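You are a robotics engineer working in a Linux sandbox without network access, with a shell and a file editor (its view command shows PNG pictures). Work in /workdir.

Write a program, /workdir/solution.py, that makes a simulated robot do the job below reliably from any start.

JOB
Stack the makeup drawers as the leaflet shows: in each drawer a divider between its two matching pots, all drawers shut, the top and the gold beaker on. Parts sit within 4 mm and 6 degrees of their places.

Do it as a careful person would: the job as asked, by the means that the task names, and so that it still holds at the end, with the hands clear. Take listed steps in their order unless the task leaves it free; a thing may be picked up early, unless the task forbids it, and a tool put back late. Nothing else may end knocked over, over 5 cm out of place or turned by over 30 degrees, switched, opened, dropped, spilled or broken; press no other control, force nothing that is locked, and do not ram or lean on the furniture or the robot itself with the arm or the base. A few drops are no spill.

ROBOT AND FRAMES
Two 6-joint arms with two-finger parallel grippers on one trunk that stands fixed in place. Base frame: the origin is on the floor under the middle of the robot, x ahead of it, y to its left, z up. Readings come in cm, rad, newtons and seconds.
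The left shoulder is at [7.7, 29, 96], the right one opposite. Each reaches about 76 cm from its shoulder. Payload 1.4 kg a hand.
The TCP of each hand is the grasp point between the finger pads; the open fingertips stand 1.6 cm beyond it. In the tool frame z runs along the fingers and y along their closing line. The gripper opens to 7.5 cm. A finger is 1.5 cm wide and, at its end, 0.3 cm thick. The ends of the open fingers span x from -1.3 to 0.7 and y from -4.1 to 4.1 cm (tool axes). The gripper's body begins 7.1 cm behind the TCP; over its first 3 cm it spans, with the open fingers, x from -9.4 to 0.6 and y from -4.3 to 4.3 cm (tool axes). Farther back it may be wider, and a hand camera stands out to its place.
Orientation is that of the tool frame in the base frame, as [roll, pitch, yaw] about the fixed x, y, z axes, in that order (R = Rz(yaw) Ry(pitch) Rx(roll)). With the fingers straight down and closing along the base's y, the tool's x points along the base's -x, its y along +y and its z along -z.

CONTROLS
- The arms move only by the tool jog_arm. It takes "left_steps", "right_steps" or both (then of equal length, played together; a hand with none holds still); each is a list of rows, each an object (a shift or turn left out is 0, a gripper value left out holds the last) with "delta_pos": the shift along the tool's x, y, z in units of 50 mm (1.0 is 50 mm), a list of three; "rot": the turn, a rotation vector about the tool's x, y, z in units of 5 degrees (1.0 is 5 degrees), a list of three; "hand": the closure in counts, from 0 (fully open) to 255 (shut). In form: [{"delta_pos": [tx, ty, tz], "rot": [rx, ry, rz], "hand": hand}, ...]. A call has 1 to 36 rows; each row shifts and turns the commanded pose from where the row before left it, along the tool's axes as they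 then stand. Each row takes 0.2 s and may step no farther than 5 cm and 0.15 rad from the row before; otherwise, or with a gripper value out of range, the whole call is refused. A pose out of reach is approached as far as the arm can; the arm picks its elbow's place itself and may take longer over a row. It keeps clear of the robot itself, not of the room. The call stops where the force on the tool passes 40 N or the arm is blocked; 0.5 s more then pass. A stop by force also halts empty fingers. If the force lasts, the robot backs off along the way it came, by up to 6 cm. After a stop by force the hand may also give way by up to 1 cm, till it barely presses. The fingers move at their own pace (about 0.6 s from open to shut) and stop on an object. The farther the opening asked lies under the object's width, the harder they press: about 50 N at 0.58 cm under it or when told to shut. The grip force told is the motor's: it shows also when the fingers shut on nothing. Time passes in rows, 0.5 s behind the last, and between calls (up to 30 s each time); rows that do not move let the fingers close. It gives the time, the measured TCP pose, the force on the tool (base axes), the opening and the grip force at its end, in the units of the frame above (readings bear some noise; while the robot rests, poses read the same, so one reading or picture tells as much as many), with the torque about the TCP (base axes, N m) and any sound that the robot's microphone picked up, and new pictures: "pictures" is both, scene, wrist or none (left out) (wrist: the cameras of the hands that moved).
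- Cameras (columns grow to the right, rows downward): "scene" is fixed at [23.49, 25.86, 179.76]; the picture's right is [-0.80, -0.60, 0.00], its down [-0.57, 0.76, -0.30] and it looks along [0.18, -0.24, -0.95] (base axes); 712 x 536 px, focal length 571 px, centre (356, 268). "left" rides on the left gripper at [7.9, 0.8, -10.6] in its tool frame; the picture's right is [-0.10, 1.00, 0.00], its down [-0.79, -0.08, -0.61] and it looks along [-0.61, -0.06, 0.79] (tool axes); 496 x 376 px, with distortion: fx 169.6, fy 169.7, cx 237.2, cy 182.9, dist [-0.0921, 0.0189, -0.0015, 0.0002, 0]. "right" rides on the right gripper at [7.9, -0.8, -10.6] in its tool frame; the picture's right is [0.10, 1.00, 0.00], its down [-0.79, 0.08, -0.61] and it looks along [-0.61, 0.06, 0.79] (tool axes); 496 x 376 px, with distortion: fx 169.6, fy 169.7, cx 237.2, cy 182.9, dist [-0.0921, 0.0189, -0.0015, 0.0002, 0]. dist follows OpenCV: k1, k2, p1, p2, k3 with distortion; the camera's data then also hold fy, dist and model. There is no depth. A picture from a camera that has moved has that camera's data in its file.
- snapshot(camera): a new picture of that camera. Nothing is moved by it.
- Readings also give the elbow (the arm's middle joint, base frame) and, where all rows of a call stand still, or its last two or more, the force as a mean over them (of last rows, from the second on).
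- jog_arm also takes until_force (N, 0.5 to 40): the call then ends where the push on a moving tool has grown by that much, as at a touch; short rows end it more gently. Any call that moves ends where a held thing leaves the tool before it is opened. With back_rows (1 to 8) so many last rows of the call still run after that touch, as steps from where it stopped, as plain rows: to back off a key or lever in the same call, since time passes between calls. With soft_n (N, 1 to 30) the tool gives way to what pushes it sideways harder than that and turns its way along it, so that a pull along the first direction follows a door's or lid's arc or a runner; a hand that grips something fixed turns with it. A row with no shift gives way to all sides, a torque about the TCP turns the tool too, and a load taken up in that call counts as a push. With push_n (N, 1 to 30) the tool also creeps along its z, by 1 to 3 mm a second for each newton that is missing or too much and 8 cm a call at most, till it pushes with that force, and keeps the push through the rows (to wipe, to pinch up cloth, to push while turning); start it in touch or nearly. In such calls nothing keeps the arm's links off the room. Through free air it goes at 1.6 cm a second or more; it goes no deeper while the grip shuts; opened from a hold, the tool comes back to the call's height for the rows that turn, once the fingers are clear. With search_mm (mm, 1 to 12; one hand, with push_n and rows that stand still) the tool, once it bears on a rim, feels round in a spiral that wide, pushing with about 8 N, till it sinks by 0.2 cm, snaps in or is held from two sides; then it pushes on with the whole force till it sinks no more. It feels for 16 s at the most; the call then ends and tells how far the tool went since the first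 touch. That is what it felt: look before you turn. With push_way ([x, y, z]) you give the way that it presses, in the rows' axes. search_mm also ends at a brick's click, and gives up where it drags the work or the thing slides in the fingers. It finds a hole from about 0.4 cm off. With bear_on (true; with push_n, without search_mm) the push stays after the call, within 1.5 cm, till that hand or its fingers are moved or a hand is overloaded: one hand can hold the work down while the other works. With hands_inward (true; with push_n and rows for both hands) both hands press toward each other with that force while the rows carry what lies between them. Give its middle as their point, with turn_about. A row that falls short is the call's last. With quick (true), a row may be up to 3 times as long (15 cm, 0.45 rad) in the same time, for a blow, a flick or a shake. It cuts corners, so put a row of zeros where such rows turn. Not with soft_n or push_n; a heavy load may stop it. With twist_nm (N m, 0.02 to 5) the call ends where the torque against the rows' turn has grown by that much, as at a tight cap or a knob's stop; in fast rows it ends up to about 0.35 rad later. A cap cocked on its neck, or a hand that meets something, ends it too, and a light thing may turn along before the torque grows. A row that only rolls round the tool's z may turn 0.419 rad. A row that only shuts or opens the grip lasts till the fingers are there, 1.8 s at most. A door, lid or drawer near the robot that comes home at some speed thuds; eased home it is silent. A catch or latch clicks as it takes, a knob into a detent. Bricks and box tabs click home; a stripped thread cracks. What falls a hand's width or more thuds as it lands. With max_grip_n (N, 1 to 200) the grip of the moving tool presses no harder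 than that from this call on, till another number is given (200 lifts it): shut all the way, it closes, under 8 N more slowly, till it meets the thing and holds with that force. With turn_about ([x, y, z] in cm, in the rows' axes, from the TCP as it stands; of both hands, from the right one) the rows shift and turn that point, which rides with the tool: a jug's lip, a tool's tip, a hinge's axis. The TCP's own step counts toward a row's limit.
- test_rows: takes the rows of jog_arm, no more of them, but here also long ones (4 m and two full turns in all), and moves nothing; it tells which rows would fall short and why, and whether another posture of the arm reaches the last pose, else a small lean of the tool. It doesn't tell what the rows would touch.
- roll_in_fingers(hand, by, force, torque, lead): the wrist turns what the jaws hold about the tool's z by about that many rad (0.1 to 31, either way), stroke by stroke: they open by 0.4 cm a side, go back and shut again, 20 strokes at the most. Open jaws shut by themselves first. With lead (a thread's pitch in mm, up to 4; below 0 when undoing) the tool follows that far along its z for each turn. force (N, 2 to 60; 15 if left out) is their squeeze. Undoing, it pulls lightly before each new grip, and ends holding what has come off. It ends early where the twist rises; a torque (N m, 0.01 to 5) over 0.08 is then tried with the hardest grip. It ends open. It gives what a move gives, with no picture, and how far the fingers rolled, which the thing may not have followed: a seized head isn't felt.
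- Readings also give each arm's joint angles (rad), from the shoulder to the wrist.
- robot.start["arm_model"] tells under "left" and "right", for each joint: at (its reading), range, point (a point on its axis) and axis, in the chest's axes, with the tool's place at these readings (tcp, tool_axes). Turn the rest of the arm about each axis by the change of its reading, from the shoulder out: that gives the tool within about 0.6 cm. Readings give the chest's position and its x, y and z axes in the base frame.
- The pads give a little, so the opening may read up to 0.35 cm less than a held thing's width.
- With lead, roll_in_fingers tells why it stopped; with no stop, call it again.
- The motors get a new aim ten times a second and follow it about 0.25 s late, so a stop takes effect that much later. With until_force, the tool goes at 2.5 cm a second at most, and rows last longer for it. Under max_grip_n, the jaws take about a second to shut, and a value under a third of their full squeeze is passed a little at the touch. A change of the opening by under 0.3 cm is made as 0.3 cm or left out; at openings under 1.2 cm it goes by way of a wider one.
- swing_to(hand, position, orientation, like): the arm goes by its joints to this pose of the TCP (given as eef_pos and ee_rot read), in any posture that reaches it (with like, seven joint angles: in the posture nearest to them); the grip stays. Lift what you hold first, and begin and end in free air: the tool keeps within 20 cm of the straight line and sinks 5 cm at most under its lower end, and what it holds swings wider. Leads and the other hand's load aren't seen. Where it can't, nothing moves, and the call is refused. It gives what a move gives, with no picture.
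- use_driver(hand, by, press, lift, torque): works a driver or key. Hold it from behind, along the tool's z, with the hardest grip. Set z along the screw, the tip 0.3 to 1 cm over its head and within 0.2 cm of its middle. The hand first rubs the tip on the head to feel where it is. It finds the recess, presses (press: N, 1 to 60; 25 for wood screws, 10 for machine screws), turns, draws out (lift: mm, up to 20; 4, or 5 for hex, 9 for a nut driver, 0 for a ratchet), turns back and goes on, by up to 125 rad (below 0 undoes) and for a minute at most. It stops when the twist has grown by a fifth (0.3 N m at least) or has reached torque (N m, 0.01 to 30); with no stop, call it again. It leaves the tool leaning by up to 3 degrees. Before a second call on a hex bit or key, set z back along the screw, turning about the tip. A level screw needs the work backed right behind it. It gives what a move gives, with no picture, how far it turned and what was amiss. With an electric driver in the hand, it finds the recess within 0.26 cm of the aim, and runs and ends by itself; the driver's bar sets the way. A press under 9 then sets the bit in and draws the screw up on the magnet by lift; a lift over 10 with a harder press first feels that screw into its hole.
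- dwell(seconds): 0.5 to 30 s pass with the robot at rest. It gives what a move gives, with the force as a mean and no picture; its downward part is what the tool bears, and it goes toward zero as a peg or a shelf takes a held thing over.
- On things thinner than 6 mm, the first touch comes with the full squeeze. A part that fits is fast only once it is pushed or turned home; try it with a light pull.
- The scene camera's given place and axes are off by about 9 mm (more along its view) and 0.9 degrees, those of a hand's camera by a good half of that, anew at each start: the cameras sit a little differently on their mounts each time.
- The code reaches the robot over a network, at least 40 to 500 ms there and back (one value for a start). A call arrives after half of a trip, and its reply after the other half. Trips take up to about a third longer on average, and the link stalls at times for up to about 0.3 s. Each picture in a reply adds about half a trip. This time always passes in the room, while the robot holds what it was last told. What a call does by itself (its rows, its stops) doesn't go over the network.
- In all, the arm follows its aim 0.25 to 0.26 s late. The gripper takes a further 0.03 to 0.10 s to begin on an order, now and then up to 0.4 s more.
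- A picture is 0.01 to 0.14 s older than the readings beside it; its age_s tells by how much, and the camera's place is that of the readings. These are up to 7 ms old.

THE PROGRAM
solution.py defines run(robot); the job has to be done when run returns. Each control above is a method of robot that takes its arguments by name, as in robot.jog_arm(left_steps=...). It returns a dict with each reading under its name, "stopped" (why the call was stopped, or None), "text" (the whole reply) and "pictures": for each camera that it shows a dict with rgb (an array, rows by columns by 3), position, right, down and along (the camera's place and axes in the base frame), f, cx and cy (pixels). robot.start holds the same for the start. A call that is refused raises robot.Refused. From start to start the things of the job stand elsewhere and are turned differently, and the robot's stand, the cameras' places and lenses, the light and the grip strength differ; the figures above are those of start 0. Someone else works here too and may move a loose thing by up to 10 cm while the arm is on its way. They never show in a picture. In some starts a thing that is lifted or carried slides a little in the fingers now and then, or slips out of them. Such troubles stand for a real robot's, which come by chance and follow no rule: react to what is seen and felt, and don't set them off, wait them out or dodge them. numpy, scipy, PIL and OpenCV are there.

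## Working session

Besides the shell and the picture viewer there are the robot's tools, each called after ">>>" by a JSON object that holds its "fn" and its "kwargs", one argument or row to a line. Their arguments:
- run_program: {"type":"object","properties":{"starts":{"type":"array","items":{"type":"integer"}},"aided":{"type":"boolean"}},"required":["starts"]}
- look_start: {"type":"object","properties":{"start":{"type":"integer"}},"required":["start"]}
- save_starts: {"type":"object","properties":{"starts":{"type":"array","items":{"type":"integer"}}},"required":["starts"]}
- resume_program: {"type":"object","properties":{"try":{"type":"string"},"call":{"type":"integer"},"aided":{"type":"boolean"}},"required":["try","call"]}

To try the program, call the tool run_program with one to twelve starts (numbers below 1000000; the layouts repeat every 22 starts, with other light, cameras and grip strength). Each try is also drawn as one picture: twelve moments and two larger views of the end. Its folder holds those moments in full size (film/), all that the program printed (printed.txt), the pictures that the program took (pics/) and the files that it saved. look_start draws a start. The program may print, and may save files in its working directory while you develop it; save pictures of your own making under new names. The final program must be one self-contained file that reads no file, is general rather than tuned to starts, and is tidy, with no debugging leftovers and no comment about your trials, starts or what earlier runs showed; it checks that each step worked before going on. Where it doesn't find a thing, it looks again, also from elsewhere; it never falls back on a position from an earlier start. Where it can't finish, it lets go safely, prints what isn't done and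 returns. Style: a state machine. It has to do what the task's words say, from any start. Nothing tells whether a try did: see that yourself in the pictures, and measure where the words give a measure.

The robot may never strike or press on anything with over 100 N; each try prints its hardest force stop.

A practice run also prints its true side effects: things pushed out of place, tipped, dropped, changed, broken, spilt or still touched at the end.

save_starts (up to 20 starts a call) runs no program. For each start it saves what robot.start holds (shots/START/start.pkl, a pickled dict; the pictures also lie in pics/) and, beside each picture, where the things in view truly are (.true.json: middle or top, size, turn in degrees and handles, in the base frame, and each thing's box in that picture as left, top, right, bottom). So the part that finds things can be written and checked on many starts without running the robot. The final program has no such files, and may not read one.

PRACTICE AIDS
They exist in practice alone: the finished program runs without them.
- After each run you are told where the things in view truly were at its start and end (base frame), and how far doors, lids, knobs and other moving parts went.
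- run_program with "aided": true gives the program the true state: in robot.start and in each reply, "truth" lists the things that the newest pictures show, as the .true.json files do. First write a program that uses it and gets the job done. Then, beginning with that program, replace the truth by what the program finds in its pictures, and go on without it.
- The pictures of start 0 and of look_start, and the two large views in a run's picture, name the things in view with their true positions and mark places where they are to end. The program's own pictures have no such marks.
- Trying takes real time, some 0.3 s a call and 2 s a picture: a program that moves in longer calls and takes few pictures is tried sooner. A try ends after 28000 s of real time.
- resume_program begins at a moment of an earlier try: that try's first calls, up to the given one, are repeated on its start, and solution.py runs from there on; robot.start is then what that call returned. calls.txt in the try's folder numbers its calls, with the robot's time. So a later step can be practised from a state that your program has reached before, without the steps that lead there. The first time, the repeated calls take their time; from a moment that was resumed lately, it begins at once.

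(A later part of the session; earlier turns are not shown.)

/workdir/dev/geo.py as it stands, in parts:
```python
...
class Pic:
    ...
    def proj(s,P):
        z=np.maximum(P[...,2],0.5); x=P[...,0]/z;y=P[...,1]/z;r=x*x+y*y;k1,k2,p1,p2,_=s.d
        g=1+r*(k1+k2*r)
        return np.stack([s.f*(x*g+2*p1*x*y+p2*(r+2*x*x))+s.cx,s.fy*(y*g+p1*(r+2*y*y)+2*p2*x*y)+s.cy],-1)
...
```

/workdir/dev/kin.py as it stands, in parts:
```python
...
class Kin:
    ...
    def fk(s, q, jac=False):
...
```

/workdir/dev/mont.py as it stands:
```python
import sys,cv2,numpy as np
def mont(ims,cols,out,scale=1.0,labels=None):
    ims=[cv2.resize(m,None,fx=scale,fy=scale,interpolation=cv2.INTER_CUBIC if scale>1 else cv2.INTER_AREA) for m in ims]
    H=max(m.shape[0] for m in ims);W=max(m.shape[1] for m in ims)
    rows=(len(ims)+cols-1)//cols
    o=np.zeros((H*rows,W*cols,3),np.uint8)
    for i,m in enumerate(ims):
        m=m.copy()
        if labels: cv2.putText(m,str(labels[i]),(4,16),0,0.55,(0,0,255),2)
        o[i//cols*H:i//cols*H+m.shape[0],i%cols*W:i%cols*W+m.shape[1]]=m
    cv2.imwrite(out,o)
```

```bash
cd /workdir; cat dev/geo.py; cat dev/pl.py
```

```text
import numpy as np, cv2
from kin import *
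from scipy.optimize import least_squares
def app(T,P): return P@T[:3,:3].T+T[:3,3]
class Pic:
    def __init__(s,p):
        s.rgb=p['rgb']; s.f=p['f']; s.fy=p.get('fy',p['f']); s.cx=p['cx']; s.cy=p['cy']; s.d=np.array(p.get('dist',[0]*5),float)
        U,_,V=np.linalg.svd(np.array([p['right'],p['down'],p['along']]).T)
        s.T=pose(U@V,p['position']); s.img=s.rgb.astype(np.float32)
    def proj(s,P):
        z=np.maximum(P[...,2],0.5); x=P[...,0]/z;y=P[...,1]/z;r=x*x+y*y;k1,k2,p1,p2,_=s.d
        g=1+r*(k1+k2*r)
        return np.stack([s.f*(x*g+2*p1*x*y+p2*(r+2*x*x))+s.cx,s.fy*(y*g+p1*(r+2*y*y)+2*p2*x*y)+s.cy],-1)
    def ray(s,uv):
        K=np.array([[s.f,0,s.cx],[0,s.fy,s.cy],[0,0,1]])
        u=cv2.undistortPointsIter(np.array(uv,float).reshape(-1,1,2),K,s.d,None,None,(3,50,1e-8)).reshape(-1,2)
        return np.c_[u,np.ones(len(u))]
def hidden(P,c,boxes):
    d=c-P; d=np.where(np.abs(d)<1e-9,1e-9,d); out=np.zeros(len(P),bool)
    for lo,hi in boxes:
        a=(np.array(lo)+.02-P)/d;b=(np.array(hi)-.02-P)/d
        t0=np.minimum(a,b).max(1);t1=np.maximum(a,b).min(1)
        out|=(t1>np.maximum(t0,0))&(t0<1)
    return out
def loop(pts,closed=True):
    return [(pts[i],pts[(i+1)%len(pts)]) for i in range(len(pts)-(not closed))]
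def rect(x0,x1,y0,y1,z): return loop([(x0,y0,z),(x1,y0,z),(x1,y1,z),(x0,y1,z)])
def posts(x0,x1,y0,y1,z0,z1): return [((x,y,z0),(x,y,z1)) for x in (x0,x1) for y in (y0,y1)]
def circ(x,y,z,r,n=24): return loop([(x+r*np.cos(a),y+r*np.sin(a),z) for a in np.arange(n)*2*np.pi/n])
def drawer(g):
    w,d,h,t,f=g.get('w',11.6)/2,g['d']/2,g['h'],g['t'],g['f']
    E=rect(-w,w,-d,d,h)+rect(-w+t,w-t,-d+t,d-t,h)+rect(-w,w,-d,d,0)+rect(-w+t,w-t,-d+t,d-t,f)+posts(-w,w,-d,d,0,h)
    B=[((-w,-d,0),(w,d,f)),((-w,-d,0),(-w+t,d,h)),((w-t,-d,0),(w,d,h)),((-w,-d,0),(w,-d+t,h)),((-w,d-t,0),(w,d,h))]
    return E,B
def frame(g,z=0):
    w,d,h,t,b,f=g.get('w',14.2)/2,g['d']/2,z+g['h'],g['t'],g['b'],z+g['f']
    E=loop([(-w,-d,h),(-w+t,-d,h),(-w+t,d-b,h),(w-t,d-b,h),(w-t,-d,h),(w,-d,h),(w,d,h),(-w,d,h)])+rect(-w,w,-d,d,z)+posts(-w,w,-d,d,z,h)+rect(-w+t,w-t,-d,d-b,f)+posts(-w+t,w-t,-d,d-b,f,h)
    B=[((-w,-d,z),(w,d,f)),((-w,-d,z),(-w+t,d,h)),((w-t,-d,z),(w,d,h)),((-w,d-b,z),(w,d,h))]
    return E,B
def base(g):
    E,B=frame(g,g['p']); a,b=g['pw']/2,g['pd']/2
    return E+rect(-a,a,-b+g['py'],b+g['py'],0)+rect(-a,a,-b+g['py'],b+g['py'],g['p']),B+[((-a,-b,0),(a,b,g['p']))]
def top(g):
    w,d,h=7.1,g['d']/2,g['h']; a,b,H=g['ft']/2,g['fl']/2,g['H']
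    E=rect(-w,w,-d,d,h)+rect(-w,w,-d,d,0)+posts(-w,w,-d,d,0,h)+rect(-a,a,-b,b,H)+rect(-a,a,-b,b,h)+posts(-a,a,-b,b,h,H)+circ(g['cx'],g['cy'],h,g['cr'])+rect(g['x0'],g['x1'],-g['y1'],g['y1'],h)
    return E,[((-w,-d,0),(w,d,h)),((-a,-b,0),(a,b,H))]
def samples(E,counts=None,step=0.3):
    E=np.array(E,float); L=np.linalg.norm(E[:,1]-E[:,0],axis=1)
    if counts is None: counts=np.maximum(1,(L/step).astype(int))
    i=np.repeat(np.arange(len(E)),counts); u=np.concatenate([(np.arange(c)+1)/(c+1) for c in counts])
    D=E[i,1]-E[i,0]
    return E[i,0]+D*u[:,None],D/L[i,None],counts,i
def search(pic,T,P,D,rad):
    a=pic.proj(app(T,P));t=pic.proj(app(T,P+D*.05))-a;t/=np.linalg.norm(t,axis=1)[:,None]+1e-9;n=t[:,::-1]*[1,-1]
    o=np.arange(-rad-1,rad+1.01,.5);pr=0
    for k in (-1.5,0,1.5):
        q=(a[:,None]+n[:,None]*o[None,:,None]+t[:,None]*k).astype(np.float32)
        pr=pr+cv2.remap(pic.img,q[...,0],q[...,1],cv2.INTER_CUBIC)/3
    g=np.linalg.norm(pr[:,2:]-pr[:,:-2],axis=2);o=o[1:-1]
    pk=(g[:,1:-1]>=g[:,2:])&(g[:,1:-1]>g[:,:-2])
    sc=np.where(pk,np.sqrt(g[:,1:-1])*np.exp(-.5*(o[1:-1]/(rad*.6))**2),0);j=sc.argmax(1)+1;r=np.arange(len(P))
    l,m,h=g[r,j-1],g[r,j],g[r,j+1]
    off=o[j]+.5*.5*(l-h)/np.minimum(l-2*m+h,-1e-6)
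    dark=((pr.max(2)<62)&(pr.max(2)-pr.min(2)<16)).any(1)
    H,W=pic.rgb.shape[:2]
    ok=(sc.max(1)>0)&(m>5)&~dark&(a[:,0]>4)&(a[:,1]>4)&(a[:,0]<W-5)&(a[:,1]<H-5)
    return a+n*off[:,None],n,ok,m
def step(T,x): return T@pose(rotv(x[3:]),x[:3])
def fit(pic,T,model,rads=(8,8,5,5,3,3,2,2)):
    E,B=model;P,D,_,_=samples(E)
    for rad in rads:
        v=~hidden(P,inv(T)[:3,3],B);p=P[v]
        q,n,ok,m=search(pic,T,p,D[v],rad);w=np.minimum(m/25,1)*ok
        r=least_squares(lambda x:((pic.proj(app(step(T,x),p))-q)*n).sum(1)*w,np.zeros(6),loss='cauchy',f_scale=rad*.25,x_scale=[1,1,1,.1,.1,.1],max_nfev=10)
        T=step(T,r.x)
    res=((pic.proj(app(T,p))-q)*n).sum(1)
    return T,((np.abs(res)<.8)&ok).sum()/len(p)
def draw(pic,items,z=4,pad=12,crop=True):
    im=cv2.resize(pic.rgb[...,::-1],None,fx=z,fy=z,interpolation=cv2.INTER_CUBIC);al=[]
    for T,(E,B) in items:
        P,D,_,_=samples(E,step=.25);v=~hidden(P,inv(T)[:3,3],B);a=pic.proj(app(T,P[v]));al.append(a)
        for u in a: cv2.circle(im,tuple(np.round((u+.5)*z-.5).astype(int).tolist()),1,(0,255,0),-1)
    if not crop: return im
    a=np.vstack(al);lo=np.maximum(a.min(0)-pad,0).astype(int)*z;hi=(a.max(0)+pad).astype(int)*z
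    return im[lo[1]:hi[1],lo[0]:hi[0]]

def pot(g): return circ(0,0,g['h'],g['r'],16),[((-1.3,-1.3,0),(1.3,1.3,g['h']))]
def divider(g): return rect(-.2,.2,-3.55,3.55,3.1)+posts(-.2,.2,-3.55,3.55,0,3.1),[((-.2,-3.55,0),(.2,3.55,3.1))]
def edge_maps(pic,sigmas):
    L=np.log(cv2.GaussianBlur(pic.img,(0,0),.8)+12);m=L.mean(2,keepdims=True);L=m*.58+(L-m)*1.5
    gx=cv2.Sobel(L,cv2.CV_32F,1,0)/8;gy=cv2.Sobel(L,cv2.CV_32F,0,1)/8
    a,b,c=(gx*gx).sum(2),(gx*gy).sum(2),(gy*gy).sum(2)
    mag=((a-c)**2+4*b*b)**.25;ph=.5*np.arctan2(2*b,a-c)
    v,u=np.indices(mag.shape,dtype=np.float32);du,dv=np.cos(ph),np.sin(ph)
    ridge=(mag>=cv2.remap(mag,u+du,v+dv,1))&(mag>=cv2.remap(mag,u-du,v-dv,1))
    s=mag**2/(mag**2+.04**2)*ridge
    base=[s*np.cos(ph-k*np.pi/12)**16 for k in range(12)]
    out=[]
    for sg in sigmas:
        r=max(1,int(sg));K=cv2.getStructuringElement(cv2.MORPH_ELLIPSE,(2*r+1,2*r+1))
        M=np.array([cv2.GaussianBlur(cv2.dilate(e.astype(np.float32),K),(0,0),sg*.6) for e in base])
        out.append(M-.6*M.mean(0))
    return out
def rots(w): return Rot.from_rotvec(w).as_matrix()
def anneal(pic,P,D,sig,rng,n=(6000,2500,1500,1000),sigmas=(6,4,2.5,1.3),pivot=None):
    """P, D in camera frame; returns candidate corrections"""
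    maps=edge_maps(pic,sigmas);H,W=pic.rgb.shape[:2]
    a=pic.proj(P);t=pic.proj(P+D*.05)-a;k=np.round((np.arctan2(t[:,1],t[:,0])+np.pi/2)/np.pi*12).astype(int)%12
    J=np.stack([(pic.proj(app(pose(rotv(e[3:]),e[:3]),P))-a).ravel()/1e-3*sig[i] for i,e in enumerate(np.eye(6)*1e-3)],1)
    A=J.T@J/len(P);X=rng.normal(size=(n[0],6));P=P.astype(np.float32)
    for st,M in enumerate(maps):
        for rep in range(2):
            x=X*sig;Q=np.einsum('nij,pj->npi',rots(x[:,3:]).astype(np.float32),P,optimize=True)+x[:,None,:3].astype(np.float32)
            q=pic.proj(Q);u=np.clip(q[...,0]+.5,0,W-1).astype(int);v=np.clip(q[...,1]+.5,0,H-1).astype(int)
            sc=M[k[None],v,u].mean(1)-.003*(X**2).sum(1)
            o=np.argsort(-sc)[:40];E=X[o]
            C=np.linalg.cholesky(np.linalg.inv(A/(sigmas[st]*.35)**2+np.eye(6)*4))
            X=np.vstack([E,E[rng.integers(0,40,n[st])]+rng.normal(size=(n[st],6))@C.T])
    x=E[0]*sig
    return pose(rotv(x[3:]),x[:3]),sc[o[0]]
def grip_mask(pic):
    im=cv2.GaussianBlur(pic.img,(0,0),1);m=((im.max(2)<95)&(im.max(2)-im.min(2)<15)).astype(np.uint8)
    m=cv2.morphologyEx(m,cv2.MORPH_OPEN,np.ones((3,3)));n,l=cv2.connectedComponents(m)
    return cv2.dilate((l==l[350,245]).astype(np.uint8),np.ones((7,7)))>0
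def scene_samples(pic,Tc,items,mask,step=.4):
    """Tc world->cam pose of the camera in world; returns per-item visible sample indices"""
    out=[];H,W=mask.shape
    for T,(E,B),cnt in items:
        P,D,_,_=samples(E,cnt);Pw=app(T,P);v=np.ones(len(P),bool)
        Pc=app(inv(Tc),Pw);a=pic.proj(Pc)
        v=(Pc[:,2]>4)&(np.linalg.norm(Pc,axis=1)<38)&(a[:,0]>6)&(a[:,0]<W-6)&(a[:,1]>6)&(a[:,1]<H-6)
        v[v]=~mask[a[v,1].astype(int),a[v,0].astype(int)]
        if v.any():
            for T2,(_,B2),_c in items:
                if np.linalg.norm(T2[:3,3]-T[:3,3])<22: v&=~hidden(app(inv(T2),Pw),app(inv(T2),Tc[:3,3]),B2)
        out.append((np.flatnonzero(v),P,D))
    return out
from geo import *
from mont import *
import pickle
from cal1 import F
G,objs,views=pickle.load(open('../tmp/cal2.pkl','rb'))
Ls={st:pickle.load(open(f'../runs/005_start{st}/log.pkl','rb')) for st in (1,14,20)}
for v in views: v['P']=Pic(Ls[v['st']][v['i']][1]['pictures'][v['h']]);v['m']=grip_mask(v['P'])
def plane(Ts,o,a,b,na,nb,res,B=(),pw=4,maxd=40):
    u,w=np.meshgrid(np.arange(na/res)*res,np.arange(nb/res)*res);P=(np.array(o)+u[...,None]*a+w[...,None]*b).reshape(-1,3);n=np.cross(b,a)
    S=0;Wt=1e-12
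    for st,T in Ts:
        for v in views:
            if v['st']!=st: continue
            A=inv(v['T'])@T;c=inv(A)[:3,3];d=c-P.mean(0);dist=np.linalg.norm(d);cs=d@n/dist
            if cs<.3 or dist>maxd: continue
            Pc=app(A,P);q=v['P'].proj(Pc).astype(np.float32);ok=(Pc[:,2]>3)&(q[:,0]>1)&(q[:,1]>1)&(q[:,0]<494)&(q[:,1]<374)
            ok[ok]=~v['m'][q[ok,1].astype(int),q[ok,0].astype(int)];ok&=~hidden(P+n*.05,c,B)
            im=cv2.remap(v['P'].img,q[:,0].reshape(u.shape),q[:,1].reshape(u.shape),cv2.INTER_CUBIC);wt=(ok.reshape(u.shape)*(cs*20/dist)**pw)[...,None]
            S=S+im*wt;Wt=Wt+wt
    im=S/Wt;im=np.clip(im/np.percentile(im,99)*250,0,255).astype(np.uint8)[...,::-1].copy()
    k=int(round(1/res));im[::k,:6]=255;im[:6,::k]=255
    return im
X,Y,Z=np.eye(3)
if __name__=='__main__':
    dr=[(st,T) for k,T,_,st in objs if k=='drawer' and T[0,3]<45];B=drawer(G['drawer'])[1]
    ims=[plane(dr,[-2,3.35,4],X,-Z,4,4.5,.01,B),plane(dr,[-2,4.5,2.7],X,-Y,4,4.5,.01,B),plane(dr,[-2,-2,2.7],X,-Y,4,4.5,.01),plane(dr,[-2,-2,1.6],X,-Y,4,4.5,.01),plane(dr,[-2,-5.5,4],X,-Z,4,4.5,.01)]
    dv=[(st,T) for k,T,_,st in objs if k=='divider' and -24<T[1,3]<-20]
    im2=[plane(dv,[-6,4.5,z],X,-Y,12,9,.025) for z in (.8,3.1)]
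    bk=[(1,pose(None,[44,-39,0]))]
    im2+=[plane(bk,[-6,5,z],X,-Y,12,9,.025) for z in (82,83.)]
    mont(ims,5,'../tmp/a.png',.9);mont(im2,4,'../tmp/b.png')
```

```bash
cd /workdir/dev; cat mont.py cal1.py cal5.py; sed -i 's/,plane(dr,\[-2,-5.5,4\],X,-Z,4,4.5,.01)\]/]/' pl.py; python pl.py
```

```text
import sys,cv2,numpy as np
def mont(ims,cols,out,scale=1.0,labels=None):
    ims=[cv2.resize(m,None,fx=scale,fy=scale,interpolation=cv2.INTER_CUBIC if scale>1 else cv2.INTER_AREA) for m in ims]
    H=max(m.shape[0] for m in ims);W=max(m.shape[1] for m in ims)
    rows=(len(ims)+cols-1)//cols
    o=np.zeros((H*rows,W*cols,3),np.uint8)
    for i,m in enumerate(ims):
        m=m.copy()
        if labels: cv2.putText(m,str(labels[i]),(4,16),0,0.55,(0,0,255),2)
        o[i//cols*H:i//cols*H+m.shape[0],i%cols*W:i%cols*W+m.shape[1]]=m
    cv2.imwrite(out,o)
import pickle,json,sys
from geo import *
from mont import *
np.set_printoptions(precision=2,suppress=True,linewidth=200)
_,G=pickle.load(open('../tmp/m2.pkl','rb'))
G['top'].update(H=3.8);G['base'].update(p=1.2);G['pot']=dict(h=2.7,r=1.9);G['divider']={}
F=dict(drawer=drawer,frame=frame,base=base,top=top,pot=pot,divider=divider)
def world(st):
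    d={}
    for c in ['scene','left','right']:
        for t in json.load(open(f'../shots/{st}/pics/000_{c}.true.json'))['things']: d[(t['name'],tuple(t['centre']))]=t
    out=[]
    for (n,c),t in sorted(d.items()):
        k=n.split()[-1]
        if t['tilt']>1: continue
        out.append((k,pose(rz(np.radians(t['yaw'])),[c[0],c[1],75.2 if k=='divider' else 74.8])@pose(None,[0,(9.4-G['drawer']['d'])/2 if k=='drawer' else 0,0])))
    return out
def refine(pic,Tc,items,mask,rads=(4,3,2,2)):
    for rad in rads:
        S=scene_samples(pic,Tc,items,mask)
        P=np.vstack([app(T,p[v]) for (v,p,d),(T,_,_) in zip(S,items)]);D=np.vstack([d[v]@T[:3,:3].T for (v,p,d),(T,_,_) in zip(S,items)])
        q,n,ok,m=search(pic,inv(Tc),P,D,rad);w=np.minimum(m/25,1)*ok
        f=lambda x:((pic.proj(app(inv(step(Tc,x)),P))-q)*n).sum(1)
        r=least_squares(lambda x:f(x)*w,np.zeros(6),loss='cauchy',f_scale=rad*.25,x_scale=[1,1,1,.05,.05,.05],max_nfev=10)
        res=f(r.x);Tc=step(Tc,r.x)
    return Tc,((np.abs(res)<.8)&ok).mean(),len(P)
if __name__=='__main__':
  st=int(sys.argv[1]);L=pickle.load(open(f'../runs/005_start{st}/log.pkl','rb'));Wd=world(st)
  items=[(T,F[k](G[k]),samples(F[k](G[k])[0],step=.4)[2]) for k,T in Wd]
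  rng=np.random.default_rng(0);out=[];prev={}
  for i,(tag,r,c) in enumerate(L):
    if tag not in('cal','back','open','hand'): continue
    h,p=list(r['pictures'].items())[0];pic=Pic(p);mask=grip_mask(pic);cands=[]
    for E0 in [np.eye(4)]+([prev[h]] if h in prev else []):
        Tc=pic.T@E0;S=scene_samples(pic,Tc,items,mask)
        P=np.vstack([app(inv(Tc)@T,p[v]) for (v,p,d),(T,_,_) in zip(S,items)]);D=np.vstack([d[v]@(inv(Tc)@T)[:3,:3].T for (v,p,d),(T,_,_) in zip(S,items)])
        if len(P)<120: continue
        j=rng.permutation(len(P))[:160]
        X,sc=anneal(pic,P[j],D[j],np.array([.9,.9,.9,.05,.05,.04]),rng)
        cands.append(refine(pic,Tc@inv(X),items,mask))
    if not cands: continue
    Tc,q,n=max(cands,key=lambda a:a[1]);E=inv(pic.T)@Tc
    if q>.55: prev[h]=E
    out.append((i,h,Tc,q,n))
    if st==1 and tag=='cal':print(i,h[0],round(q,2),n,E[:3,3],np.degrees(logr(E[:3,:3])))
  print(st,np.array([o[3] for o in out]))
  pickle.dump(out,open(f'../tmp/cal{st}.pkl','wb'))
from geo import *
import pickle
from scipy.optimize import minimize
np.set_printoptions(precision=2,suppress=True,linewidth=200)
G,objs,views=pickle.load(open('../tmp/cal2.pkl','rb'))
def tcp(r, side): return pose(Rot.from_euler('xyz', r[side + '_ee_rot']).as_matrix(), r[side + '_eef_pos'])
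def joints(r, h): return np.array(r[h + '_joint angles'])[[0, 1, 3, 4, 5, 6]]
def sk(p): return np.array([[0,-p[2],p[1]],[p[2],0,-p[0]],[-p[1],p[0],0]])
D=[]
for st in (1,14,20):
  s=pickle.load(open(f'../shots/{st}/start.pkl','rb'));L=pickle.load(open(f'../runs/005_start{st}/log.pkl','rb'))
  for h in('left','right'):
    k=Kin(s,h);V=[v for v in views if v['st']==st and v['h']==h and v['tag']!='hand'];Fs=[];Y=[];Ns=[]
    for v in V:
        q=joints(v['r'],h);T,J,P=k.fk(q,True);R=tcp(v['r'],h);mount=inv(R)@v['pic'];Tt=v['T']@inv(mount)
        Y.append(np.r_[Tt[:3,3]-R[:3,3],logr(Tt[:3,:3]@R[:3,:3].T)])
        Rm=R[:3,:3];Z=np.zeros((3,3));I=np.eye(3);c=v['pic'][:3,3]
        com=app(T,np.array([[-4,0,-11.]]))[0];pts=[(P[1]+P[2])/2,(P[2]+P[3])/2,P[4],com];ms=[1.3,1.,.7,.8];first=[1,2,3,5]
        tau=np.array([sum(m*9.8*np.cross((p-P[j])/100,[0,0,-1])@J[3:,j] for p,m,f in zip(pts,ms,first) if f>=j) for j in range(6)])
        sg=np.sign(np.round(q-joints([l[1] for l in L[:v['i']] if 'left_joint angles' in l[1]][-1],h),2));u=q-[.3,.55,1.4,1,1.57,0]
        f=dict(off=J,mt=np.r_[Rm,Z],mr=np.r_[-sk(R[:3,3]-c)@Rm,Rm],bt=np.r_[I,Z],br=np.r_[-sk(R[:3,3]-P[0]),I],grav=(J*tau)[:,1:3],gravw=(J*tau)[:,3:],gain=J*u,bl1=(J*sg)[:,:1],bl6=(J*sg)[:,5:],blo=(J*sg)[:,1:5])
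        for m in (1,2,3,5): f['h%d'%m]=np.c_[J*np.sin(m*q),J*np.cos(m*q)]
        f['len']=np.array([np.r_[(P[j+1]-P[j])/np.linalg.norm(P[j+1]-P[j]),0,0,0] for j in range(5)]).T
        Fs.append(f);lever=np.array([0,0,R[2,3]-77]);A=np.block([[I,-sk(lever)],[Z,I]])
        Ns.append(A@np.diag([.05]*3+[.0025]*3)**2@A.T)
    from scipy.linalg import block_diag
    D.append(({n:np.vstack([f[n] for f in Fs]) for n in Fs[0]},np.concatenate(Y),block_diag(*Ns),st,h))
names=list(D[0][0]);Ks=[{n:d[0][n]@d[0][n].T for n in names} for d in D]
def nll(x):
    t=0;g=np.zeros(len(x))
    for K,d in zip(Ks,D):
        parts=[np.exp(2*a)*K[n] for a,n in zip(x,names)]+[d[2]*np.exp(2*x[-1])];C=sum(parts);Ci=np.linalg.inv(C);a=Ci@d[1]
        t+=.5*d[1]@a+.5*np.linalg.slogdet(C)[1];Wm=Ci-np.outer(a,a);g+=[(Wm*p).sum() for p in parts]
    return t,g
x0=np.log([.5 if n in('mt','bt','len') else .005 for n in names]+[1]);r=minimize(nll,x0,jac=True,method='L-BFGS-B',bounds=[(-11,2)]*len(x0))
print(r.fun,{n:round(float(np.exp(a)*(1 if n in('mt','bt','len','noise') else 57.3)),3) for n,a in zip(names+['noise'],r.x)})
for K,d in zip(Ks,D):
    C=sum(np.exp(2*a)*K[n] for a,n in zip(r.x,names))+d[2]*np.exp(2*r.x[-1]);Ci=np.linalg.inv(C);a=Ci@d[1]
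    loo=np.array([np.linalg.solve(Ci[i:i+6,i:i+6],a[i:i+6]) for i in range(0,len(a),6)])*[1,1,1,57,57,57]
    print(d[3],d[4],'loo',np.median(np.abs(loo),0)*1.48,{n:(np.exp(2*x)*d[0][n].T@a*(1 if n=='mt' else 57.3)).round(2).tolist() for n,x in zip(names,r.x) if n in('off','mt','grav','gravw','bl1','gain')})
```

View /workdir/start0/pics/000_scene.png

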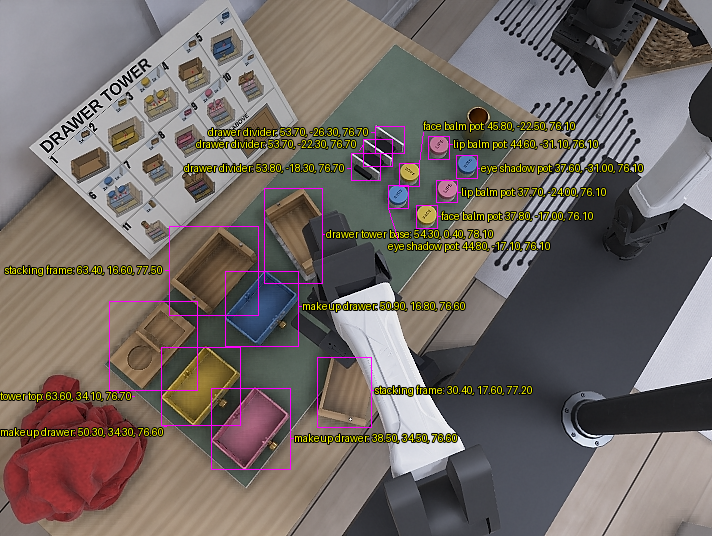

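View /workdir/tmp/a.png

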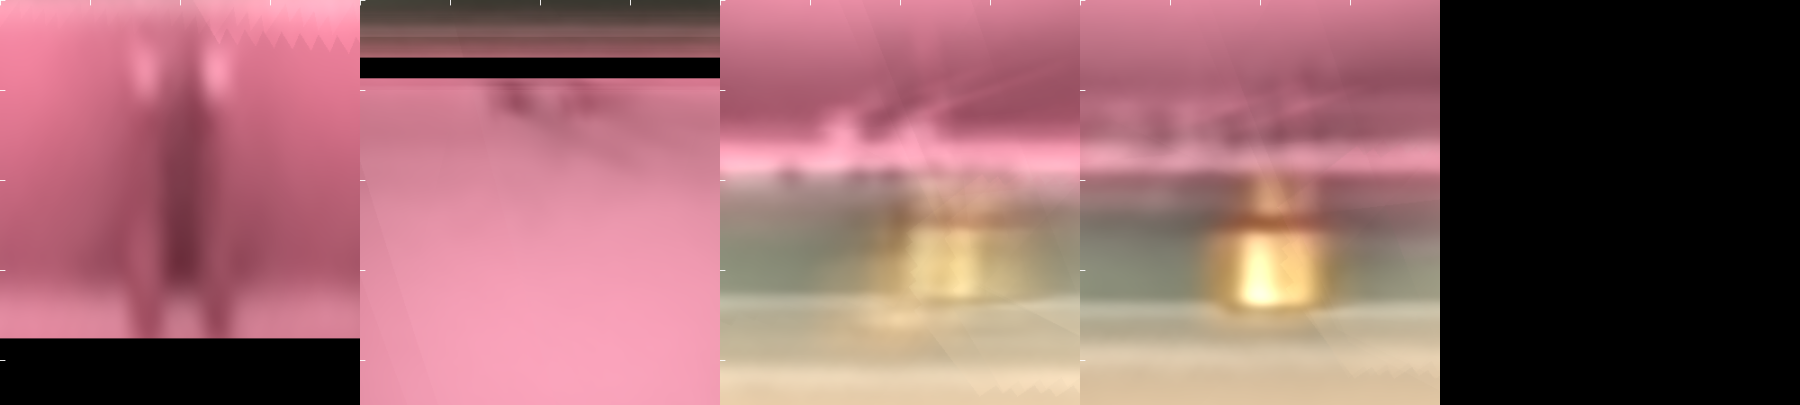

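View /workdir/tmp/b.png

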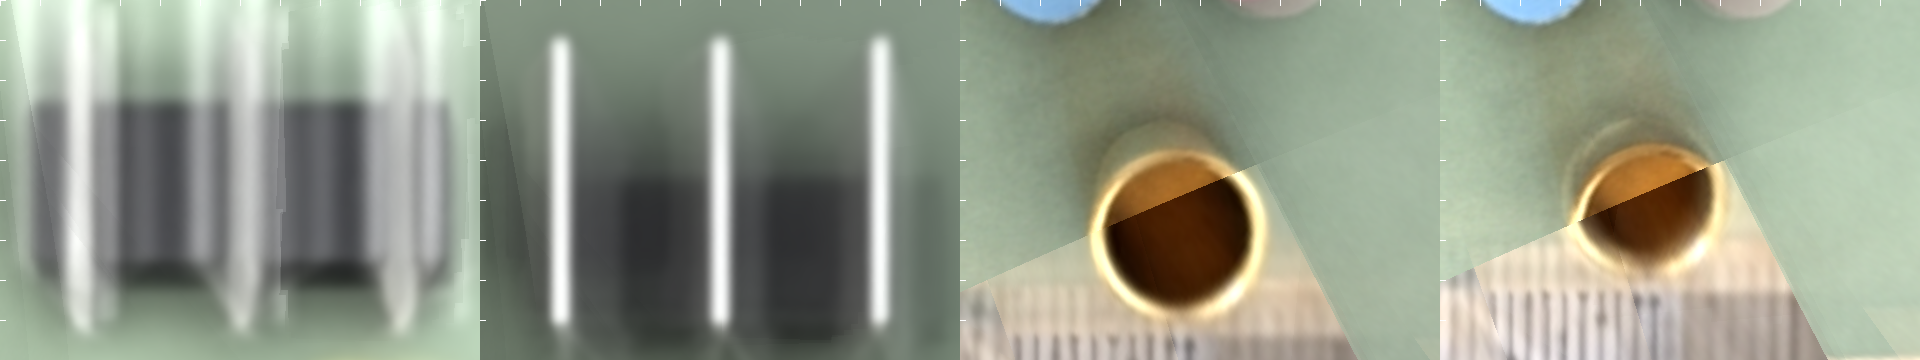

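```bash
cd /workdir
cd dev; python -c "
import pickle,json,numpy as np
from kin import *
np.set_printoptions(precision=3,suppress=True,linewidth=200)
s=pickle.load(open('../shots/0/start.pkl','rb'))
for h in ('left','right'):
    k=Kin(s,h);print(s['arm_model'][h]['range'],k.at)
    T,J,P=k.fk(np.array([0,0,np.pi/2,np.pi/2,np.pi/2,0]),True);print(P,J[3:].T,T,sep='\n')
print(json.load(open('../shots/0/pics/000_scene.true.json'))['things'][5])
print([ (t['name'][:4],t['yaw']) for t in json.load(open('../shots/1/pics/000_scene.true.json'))['things'] if 'pot' in t['name']])
import cv2
from mont import *
from geo import Pic
ims=[]
for st in range(22):
    p=Pic(pickle.load(open(f'../shots/{st}/start.pkl','rb'))['pictures']['scene'])
    y,x=np.meshgrid(np.arange(65,-60,-.28),np.arange(82,12,-.28));P=np.stack([x,y,x*0+76],-1)
    q=p.proj((P-p.T[:3,3])@p.T[:3,:3]).astype(np.float32);im=cv2.remap(p.rgb[...,::-1],q[...,0],q[...,1],1)
    cv2.drawMarker(im,(int(65/.28),int(42/.28)),(0,0,255),0,10,1)
    ims.append(im)
mont(ims,4,'../tmp/a.png',1,list(range(22)))
"
```

```text
[[-2.58309, 3.01942], [-1.53589, 2.05949], [0.0, 0.0], [0.03491, 3.05433], [-1.53589, 1.53589], [0.03491, 3.10669], [-2.05949, 2.05949]] [0.531 0.256 1.552 1.347 1.569 0.527]
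[[  6.02   30.     91.9  ]
 [  8.015  29.999  95.99 ]
 [  8.02   30.    122.394]
 [ 32.513  30.001 128.391]
 [ 36.466  29.999 120.995]
 [ 32.516  30.003 117.46 ]]
[[ 0.  0. -1.]
 [-0.  1.  0.]
 [-0.  1.  0.]
 [-0.  1.  0.]
 [ 1.  0. -0.]
 [ 0. -0.  1.]]
[[ -1.     -0.     -0.     28.115]
 [ -0.      1.      0.     30.001]
 [  0.      0.     -1.    104.361]
 [  0.      0.      0.      1.   ]]
[[-2.58309, 3.01942], [-1.53589, 2.05949], [0.0, 0.0], [0.03491, 3.05433], [-1.53589, 1.53589], [0.03491, 3.10669], [-2.05949, 2.05949]] [-0.604  0.09   1.603  1.44   1.585 -0.603]
[[  6.02  -30.     91.9  ]
 [  8.02  -29.994  95.99 ]
 [  8.017 -29.995 122.386]
 [ 32.518 -29.996 128.389]
 [ 36.464 -29.999 120.994]
 [ 32.519 -30.    117.458]]
[[ 0.  0.  1.]
 [ 0.  1.  0.]
 [ 0.  1.  0.]
 [ 0.  1.  0.]
 [-1.  0. -0.]
 [ 0.  0. -1.]]
[[ -1.     -0.      0.     28.118]
 [ -0.      1.      0.    -29.995]
 [ -0.      0.     -1.    104.363]
 [  0.      0.      0.      1.   ]]
{'name': 'stacking frame', 'centre': [63.4, 16.6, 77.5], 'size': [14.2, 8.5, 5.4], 'yaw': -91.0, 'tilt': 0, 'foot_top_z': [74.8, 80.1], 'box': [169, 226, 258, 315]}
[('face', -89.0), ('face', -89.0), ('eye ', -89.0), ('eye ', -89.0), ('lip ', -89.0), ('lip ', -89.0)]
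```

View /workdir/tmp/a.png

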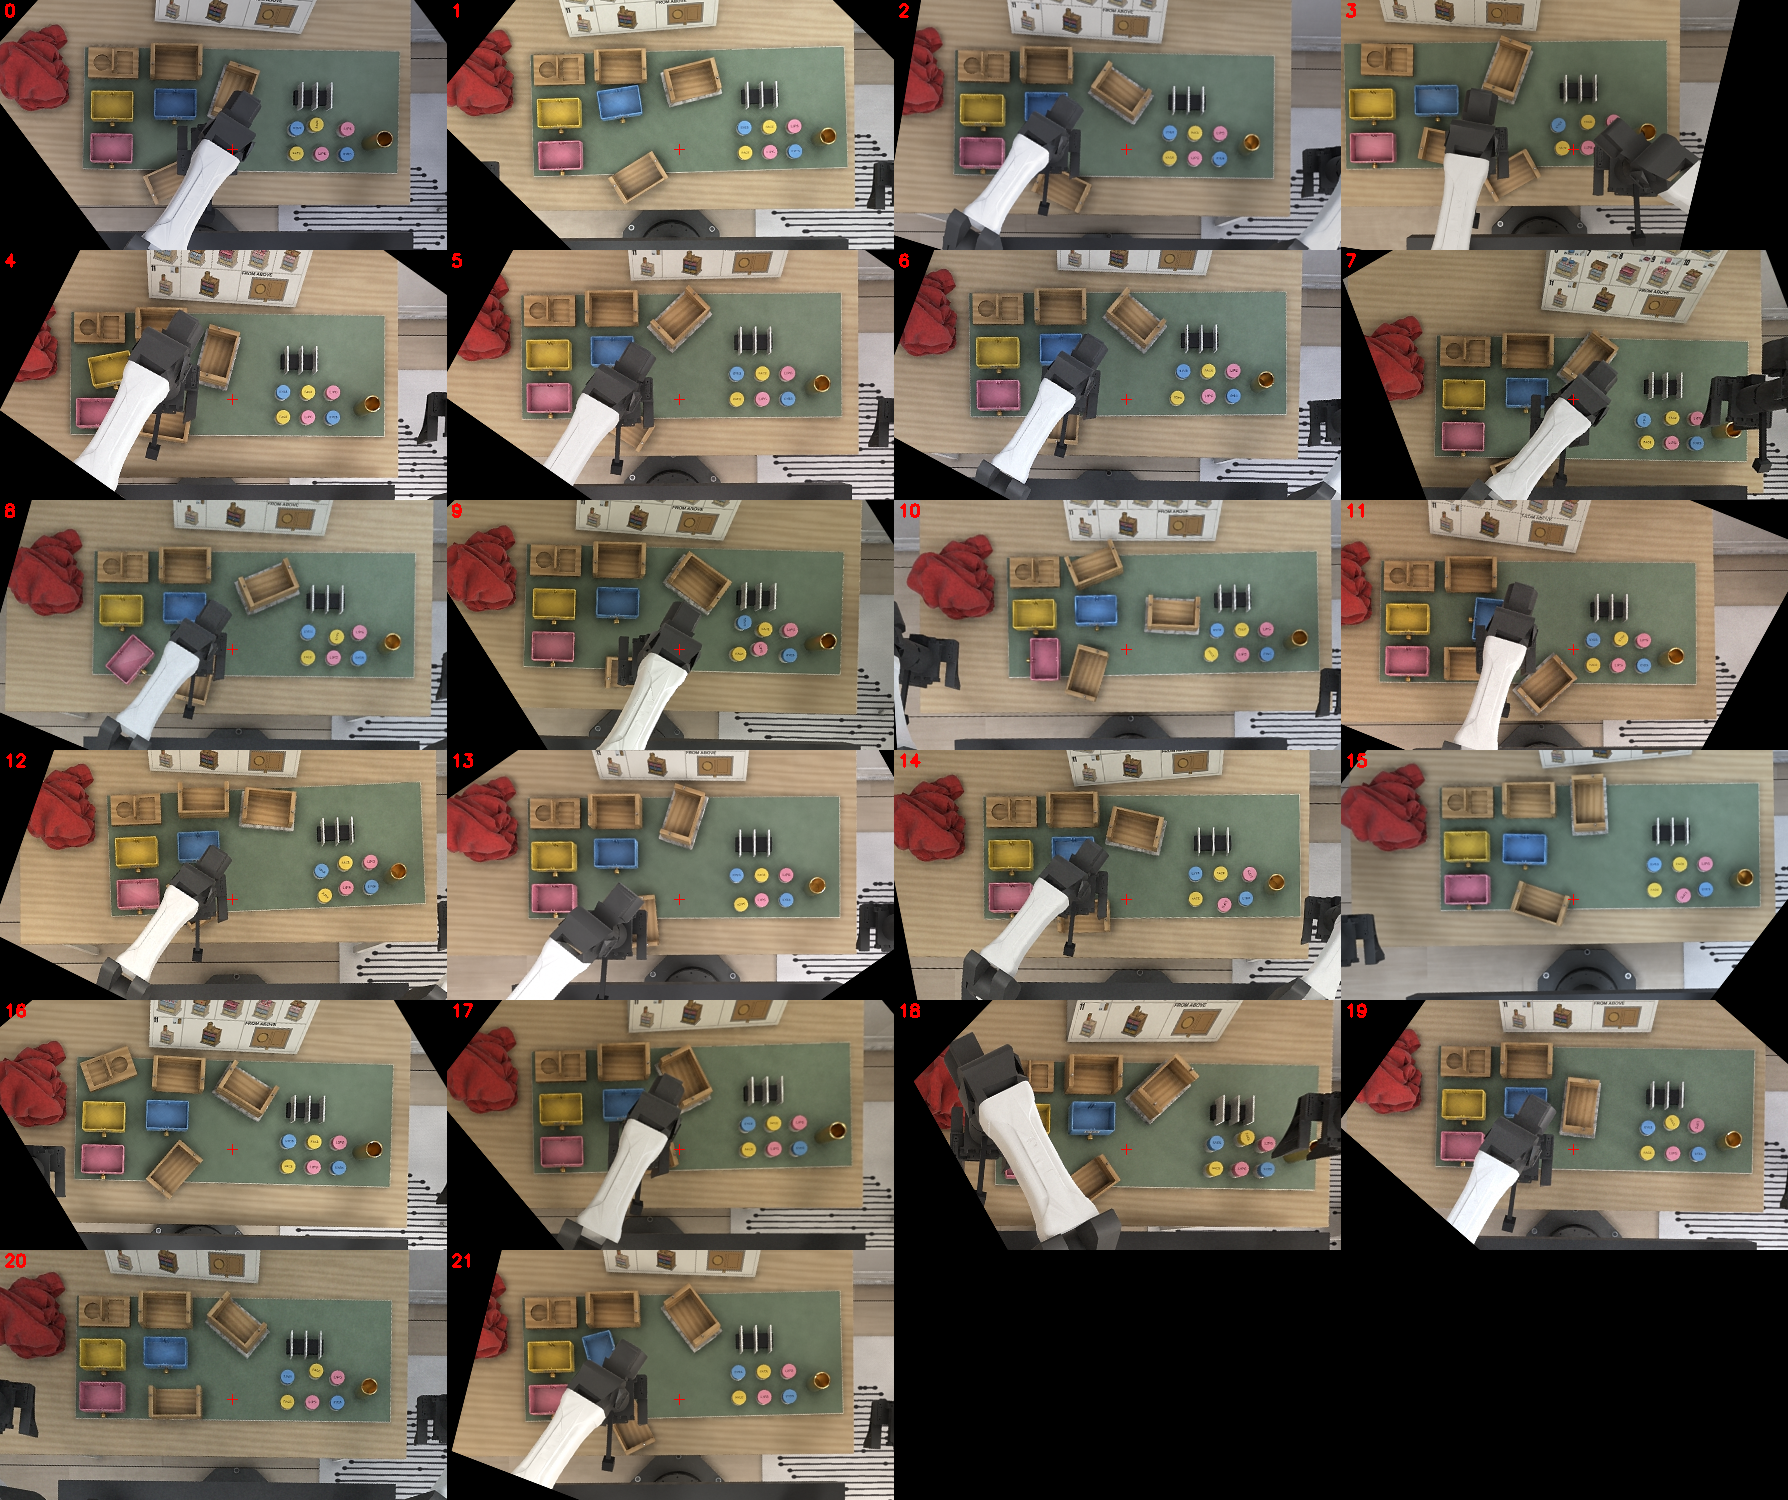

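```bash
cd /workdir/dev; cat fin1.py fin2.py; python -c "
import pickle
d=pickle.load(open('../tmp/fin.pkl','rb'));print(type(d), d.keys() if isinstance(d,dict) else len(d))
"; python fin2.py
```

```text
from geo import *
from mont import *
import pickle
np.set_printoptions(precision=2,suppress=True,linewidth=200)
def tcp(r, side): return pose(Rot.from_euler('xyz', r[side + '_ee_rot']).as_matrix(), r[side + '_eef_pos'])
out={};ims=[]
for st in (14,1,20):
  L=pickle.load(open(f'../runs/005_start{st}/log.pkl','rb'))
  for h in('left','right'):
    R=[r for t,r,c in L if t in('cal','back') and h in r['pictures']]
    mean=np.mean([r['pictures'][h]['rgb'].astype(np.float32) for r in R],0)
    out[st,h]=(mean,[(r[h+'_width'],r['pictures'][h],inv(tcp(r,h))@Pic(r['pictures'][h]).T) for t,r,c in L if t in('open','hand') and h in r['pictures']])
    print(out[st,h][1][0][2][:3].ravel().round(3))
pickle.dump(out,open('../tmp/fin.pkl','wb'))
g=lambda m:np.clip(255*(m/255.)**.7*1.5,0,255).astype(np.uint8)
cv2.imwrite('../tmp/a.png',cv2.resize(g(out[14,'left'][0][145:305,100:400,::-1]),None,fx=6,fy=6,interpolation=cv2.INTER_CUBIC))
from geo import *
import pickle
np.set_printoptions(precision=2,suppress=True,linewidth=200)
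out=pickle.load(open('../tmp/fin.pkl','rb'));w,p,M=out[14,'left'][1][0];pic=Pic(p)
uv=lambda a:(np.array(a,float)+.5)/6-.5+[100,145]
tips=uv([(523,142),(1123,95)])
f=lambda x:(pic.proj(app(inv(pose(None,x)@M),np.array([[.4,-3.85,1.6],[.4,3.85,1.6]])))-tips).ravel()
r=least_squares(f,np.zeros(3));print(r.x,r.fun);C=pose(None,r.x)@M
def back(pts,ax,val):
    d=pic.ray(uv(pts))@C[:3,:3].T;return C[:3,3]+d*((val-C[ax,3])/d[:,ax])[:,None]
print('L back',back([(556,205),(556,400),(551,600),(551,800)],1,-3.75).tolist())
print('R back',back([(1105,155),(1128,350),(1175,700)],1,3.75).round(2).tolist())
print('L front',back([(510,170),(420,335),(300,610),(248,705)],1,-3.75).round(2).tolist())
print('R front',back([(1135,135),(1357,565),(1425,680)],1,3.75).round(2).tolist())
print('L outer',back([(505,158),(412,288),(75,608),(20,703)],0,.55).round(2).tolist())
print('R outer',back([(1232,220),(1565,495),(1675,660),(1733,748)],0,.55).round(2).tolist())
<class 'dict'> dict_keys([(14, 'left'), (14, 'right'), (1, 'left'), (1, 'right'), (20, 'left'), (20, 'right')])
[-0.78 -0.06  1.09] [ 0.02  0.26 -0.02 -0.25]
L back [[-0.7456444001615345, -3.75, 1.7908476589875413], [-2.4080385989321815, -3.75, -0.30282811071814564], [-3.7687141294276927, -3.75, -2.4348731365425778], [-5.119211903696824, -3.75, -4.337628387997719]]
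R back [[-0.68, 3.75, 1.84], [-2.39, 3.75, -0.12], [-4.75, 3.75, -3.64]]
L front [[0.58, -3.75, 0.72], [0.88, -3.75, -2.5], [0.89, -3.75, -5.47], [1.01, -3.75, -6.27]]
R front [[0.45, 3.75, 0.57], [0.97, 3.75, -5.61], [1.17, 3.75, -6.56]]
L outer [[0.55, -3.91, 1.05], [0.55, -4.32, -1.38], [0.55, -6.02, -5.2], [0.55, -6.0, -6.02]]
R outer [[0.55, 4.29, -1.28], [0.55, 5.74, -4.92], [0.55, 5.75, -6.29], [0.55, 5.75, -6.89]]
```

View /workdir/tmp/a.png

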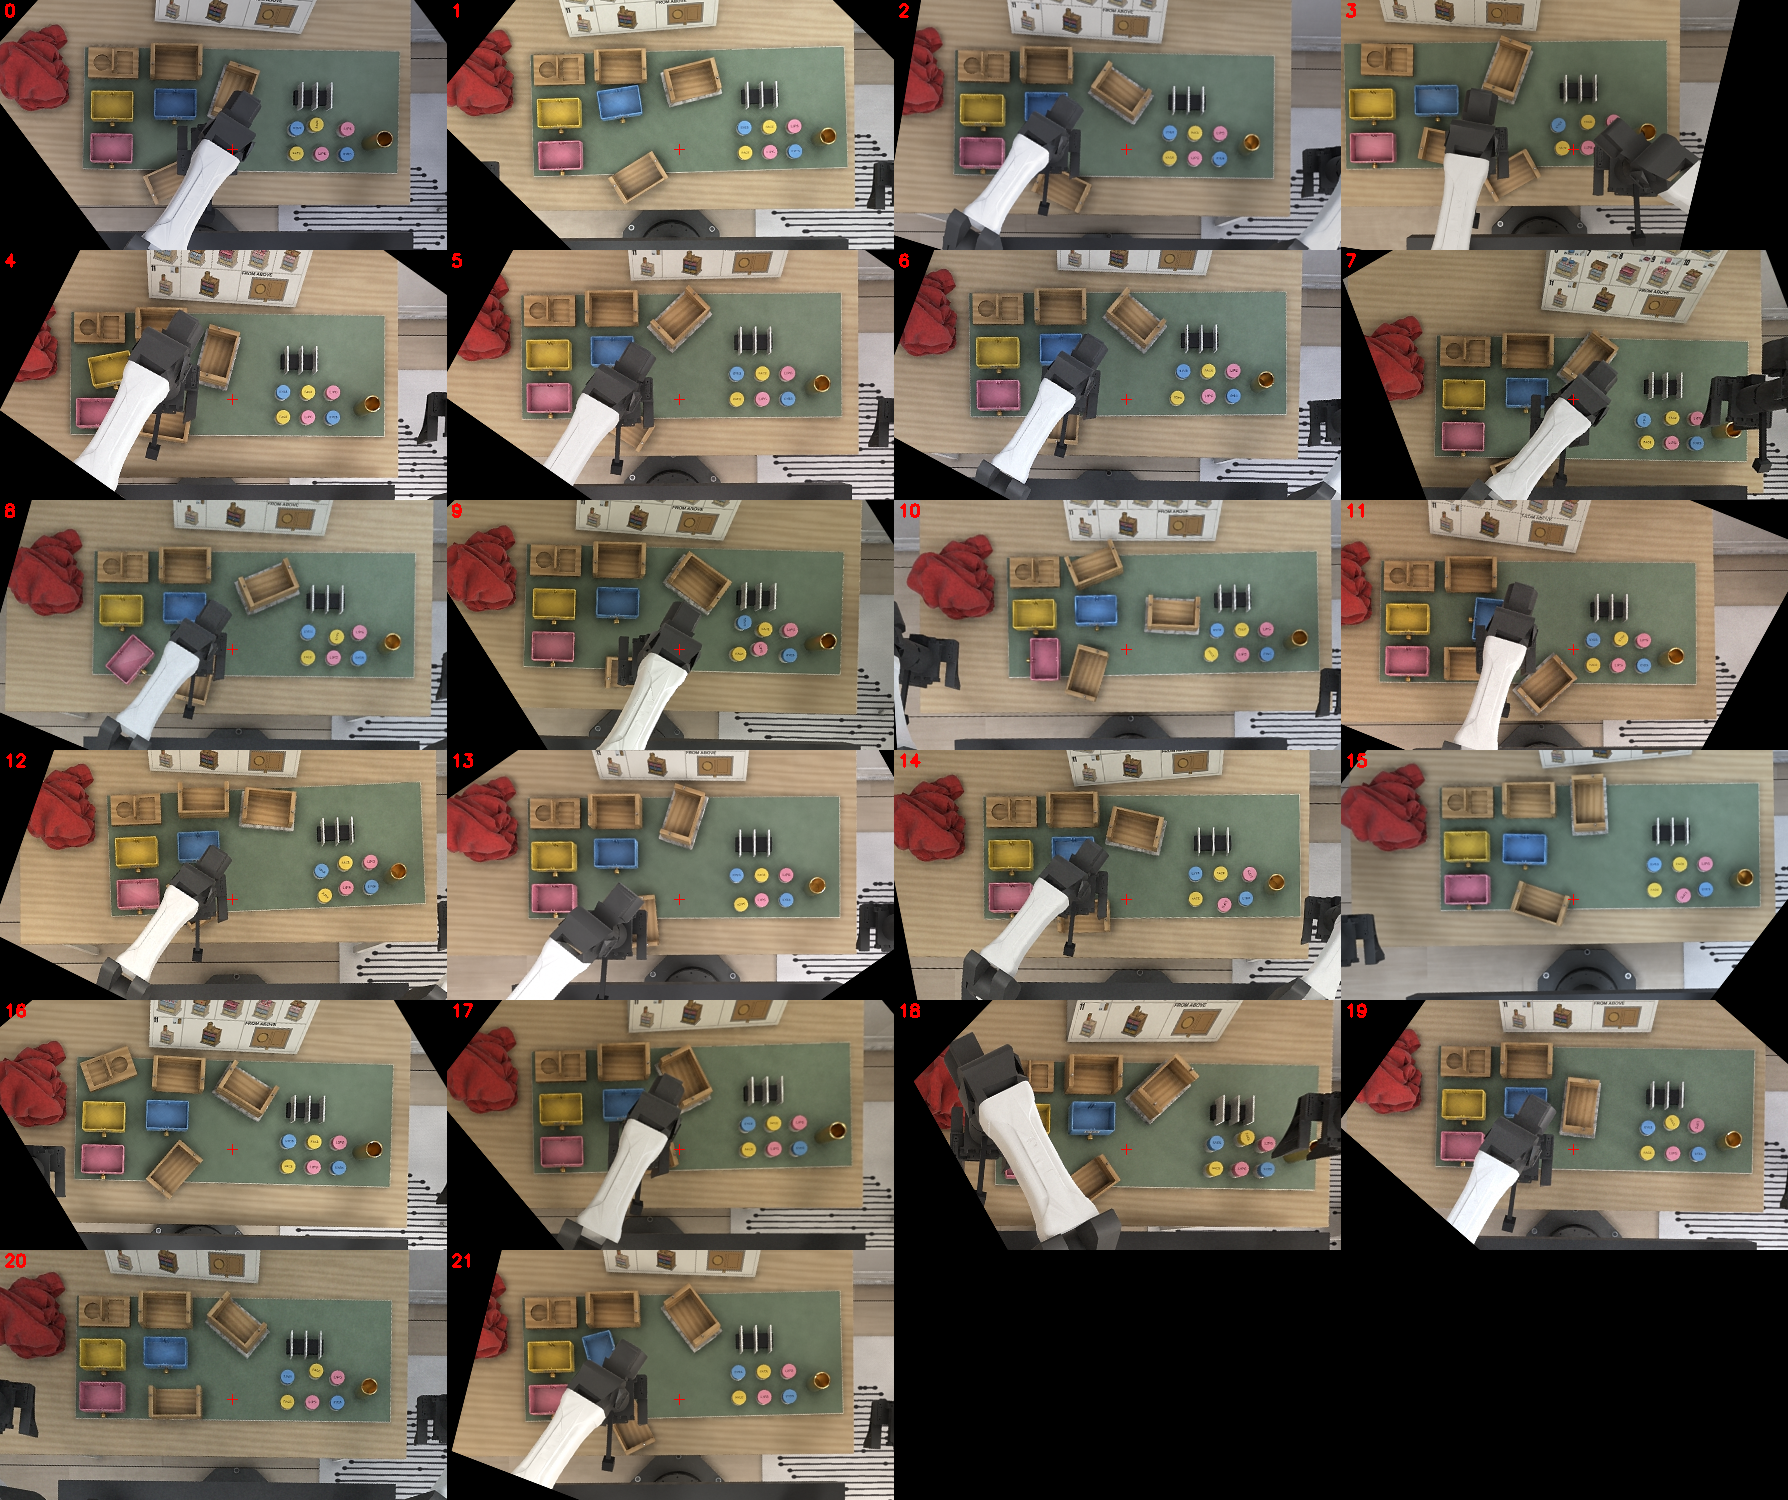

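```bash
cd /workdir/dev; python -c "
import pickle,numpy as np
from mont import *
d=pickle.load(open('../tmp/fin.pkl','rb'))
ims=[];lab=[]
for k in [(14,'left'),(1,'right')]:
    for w,p,M in [d[k][1][i] for i in (0,2,4)]: ims.append(p['rgb'][...,::-1]);lab.append(w)
mont(ims,3,'../tmp/a.png',1,lab)
"
```

```text
(no output)
```

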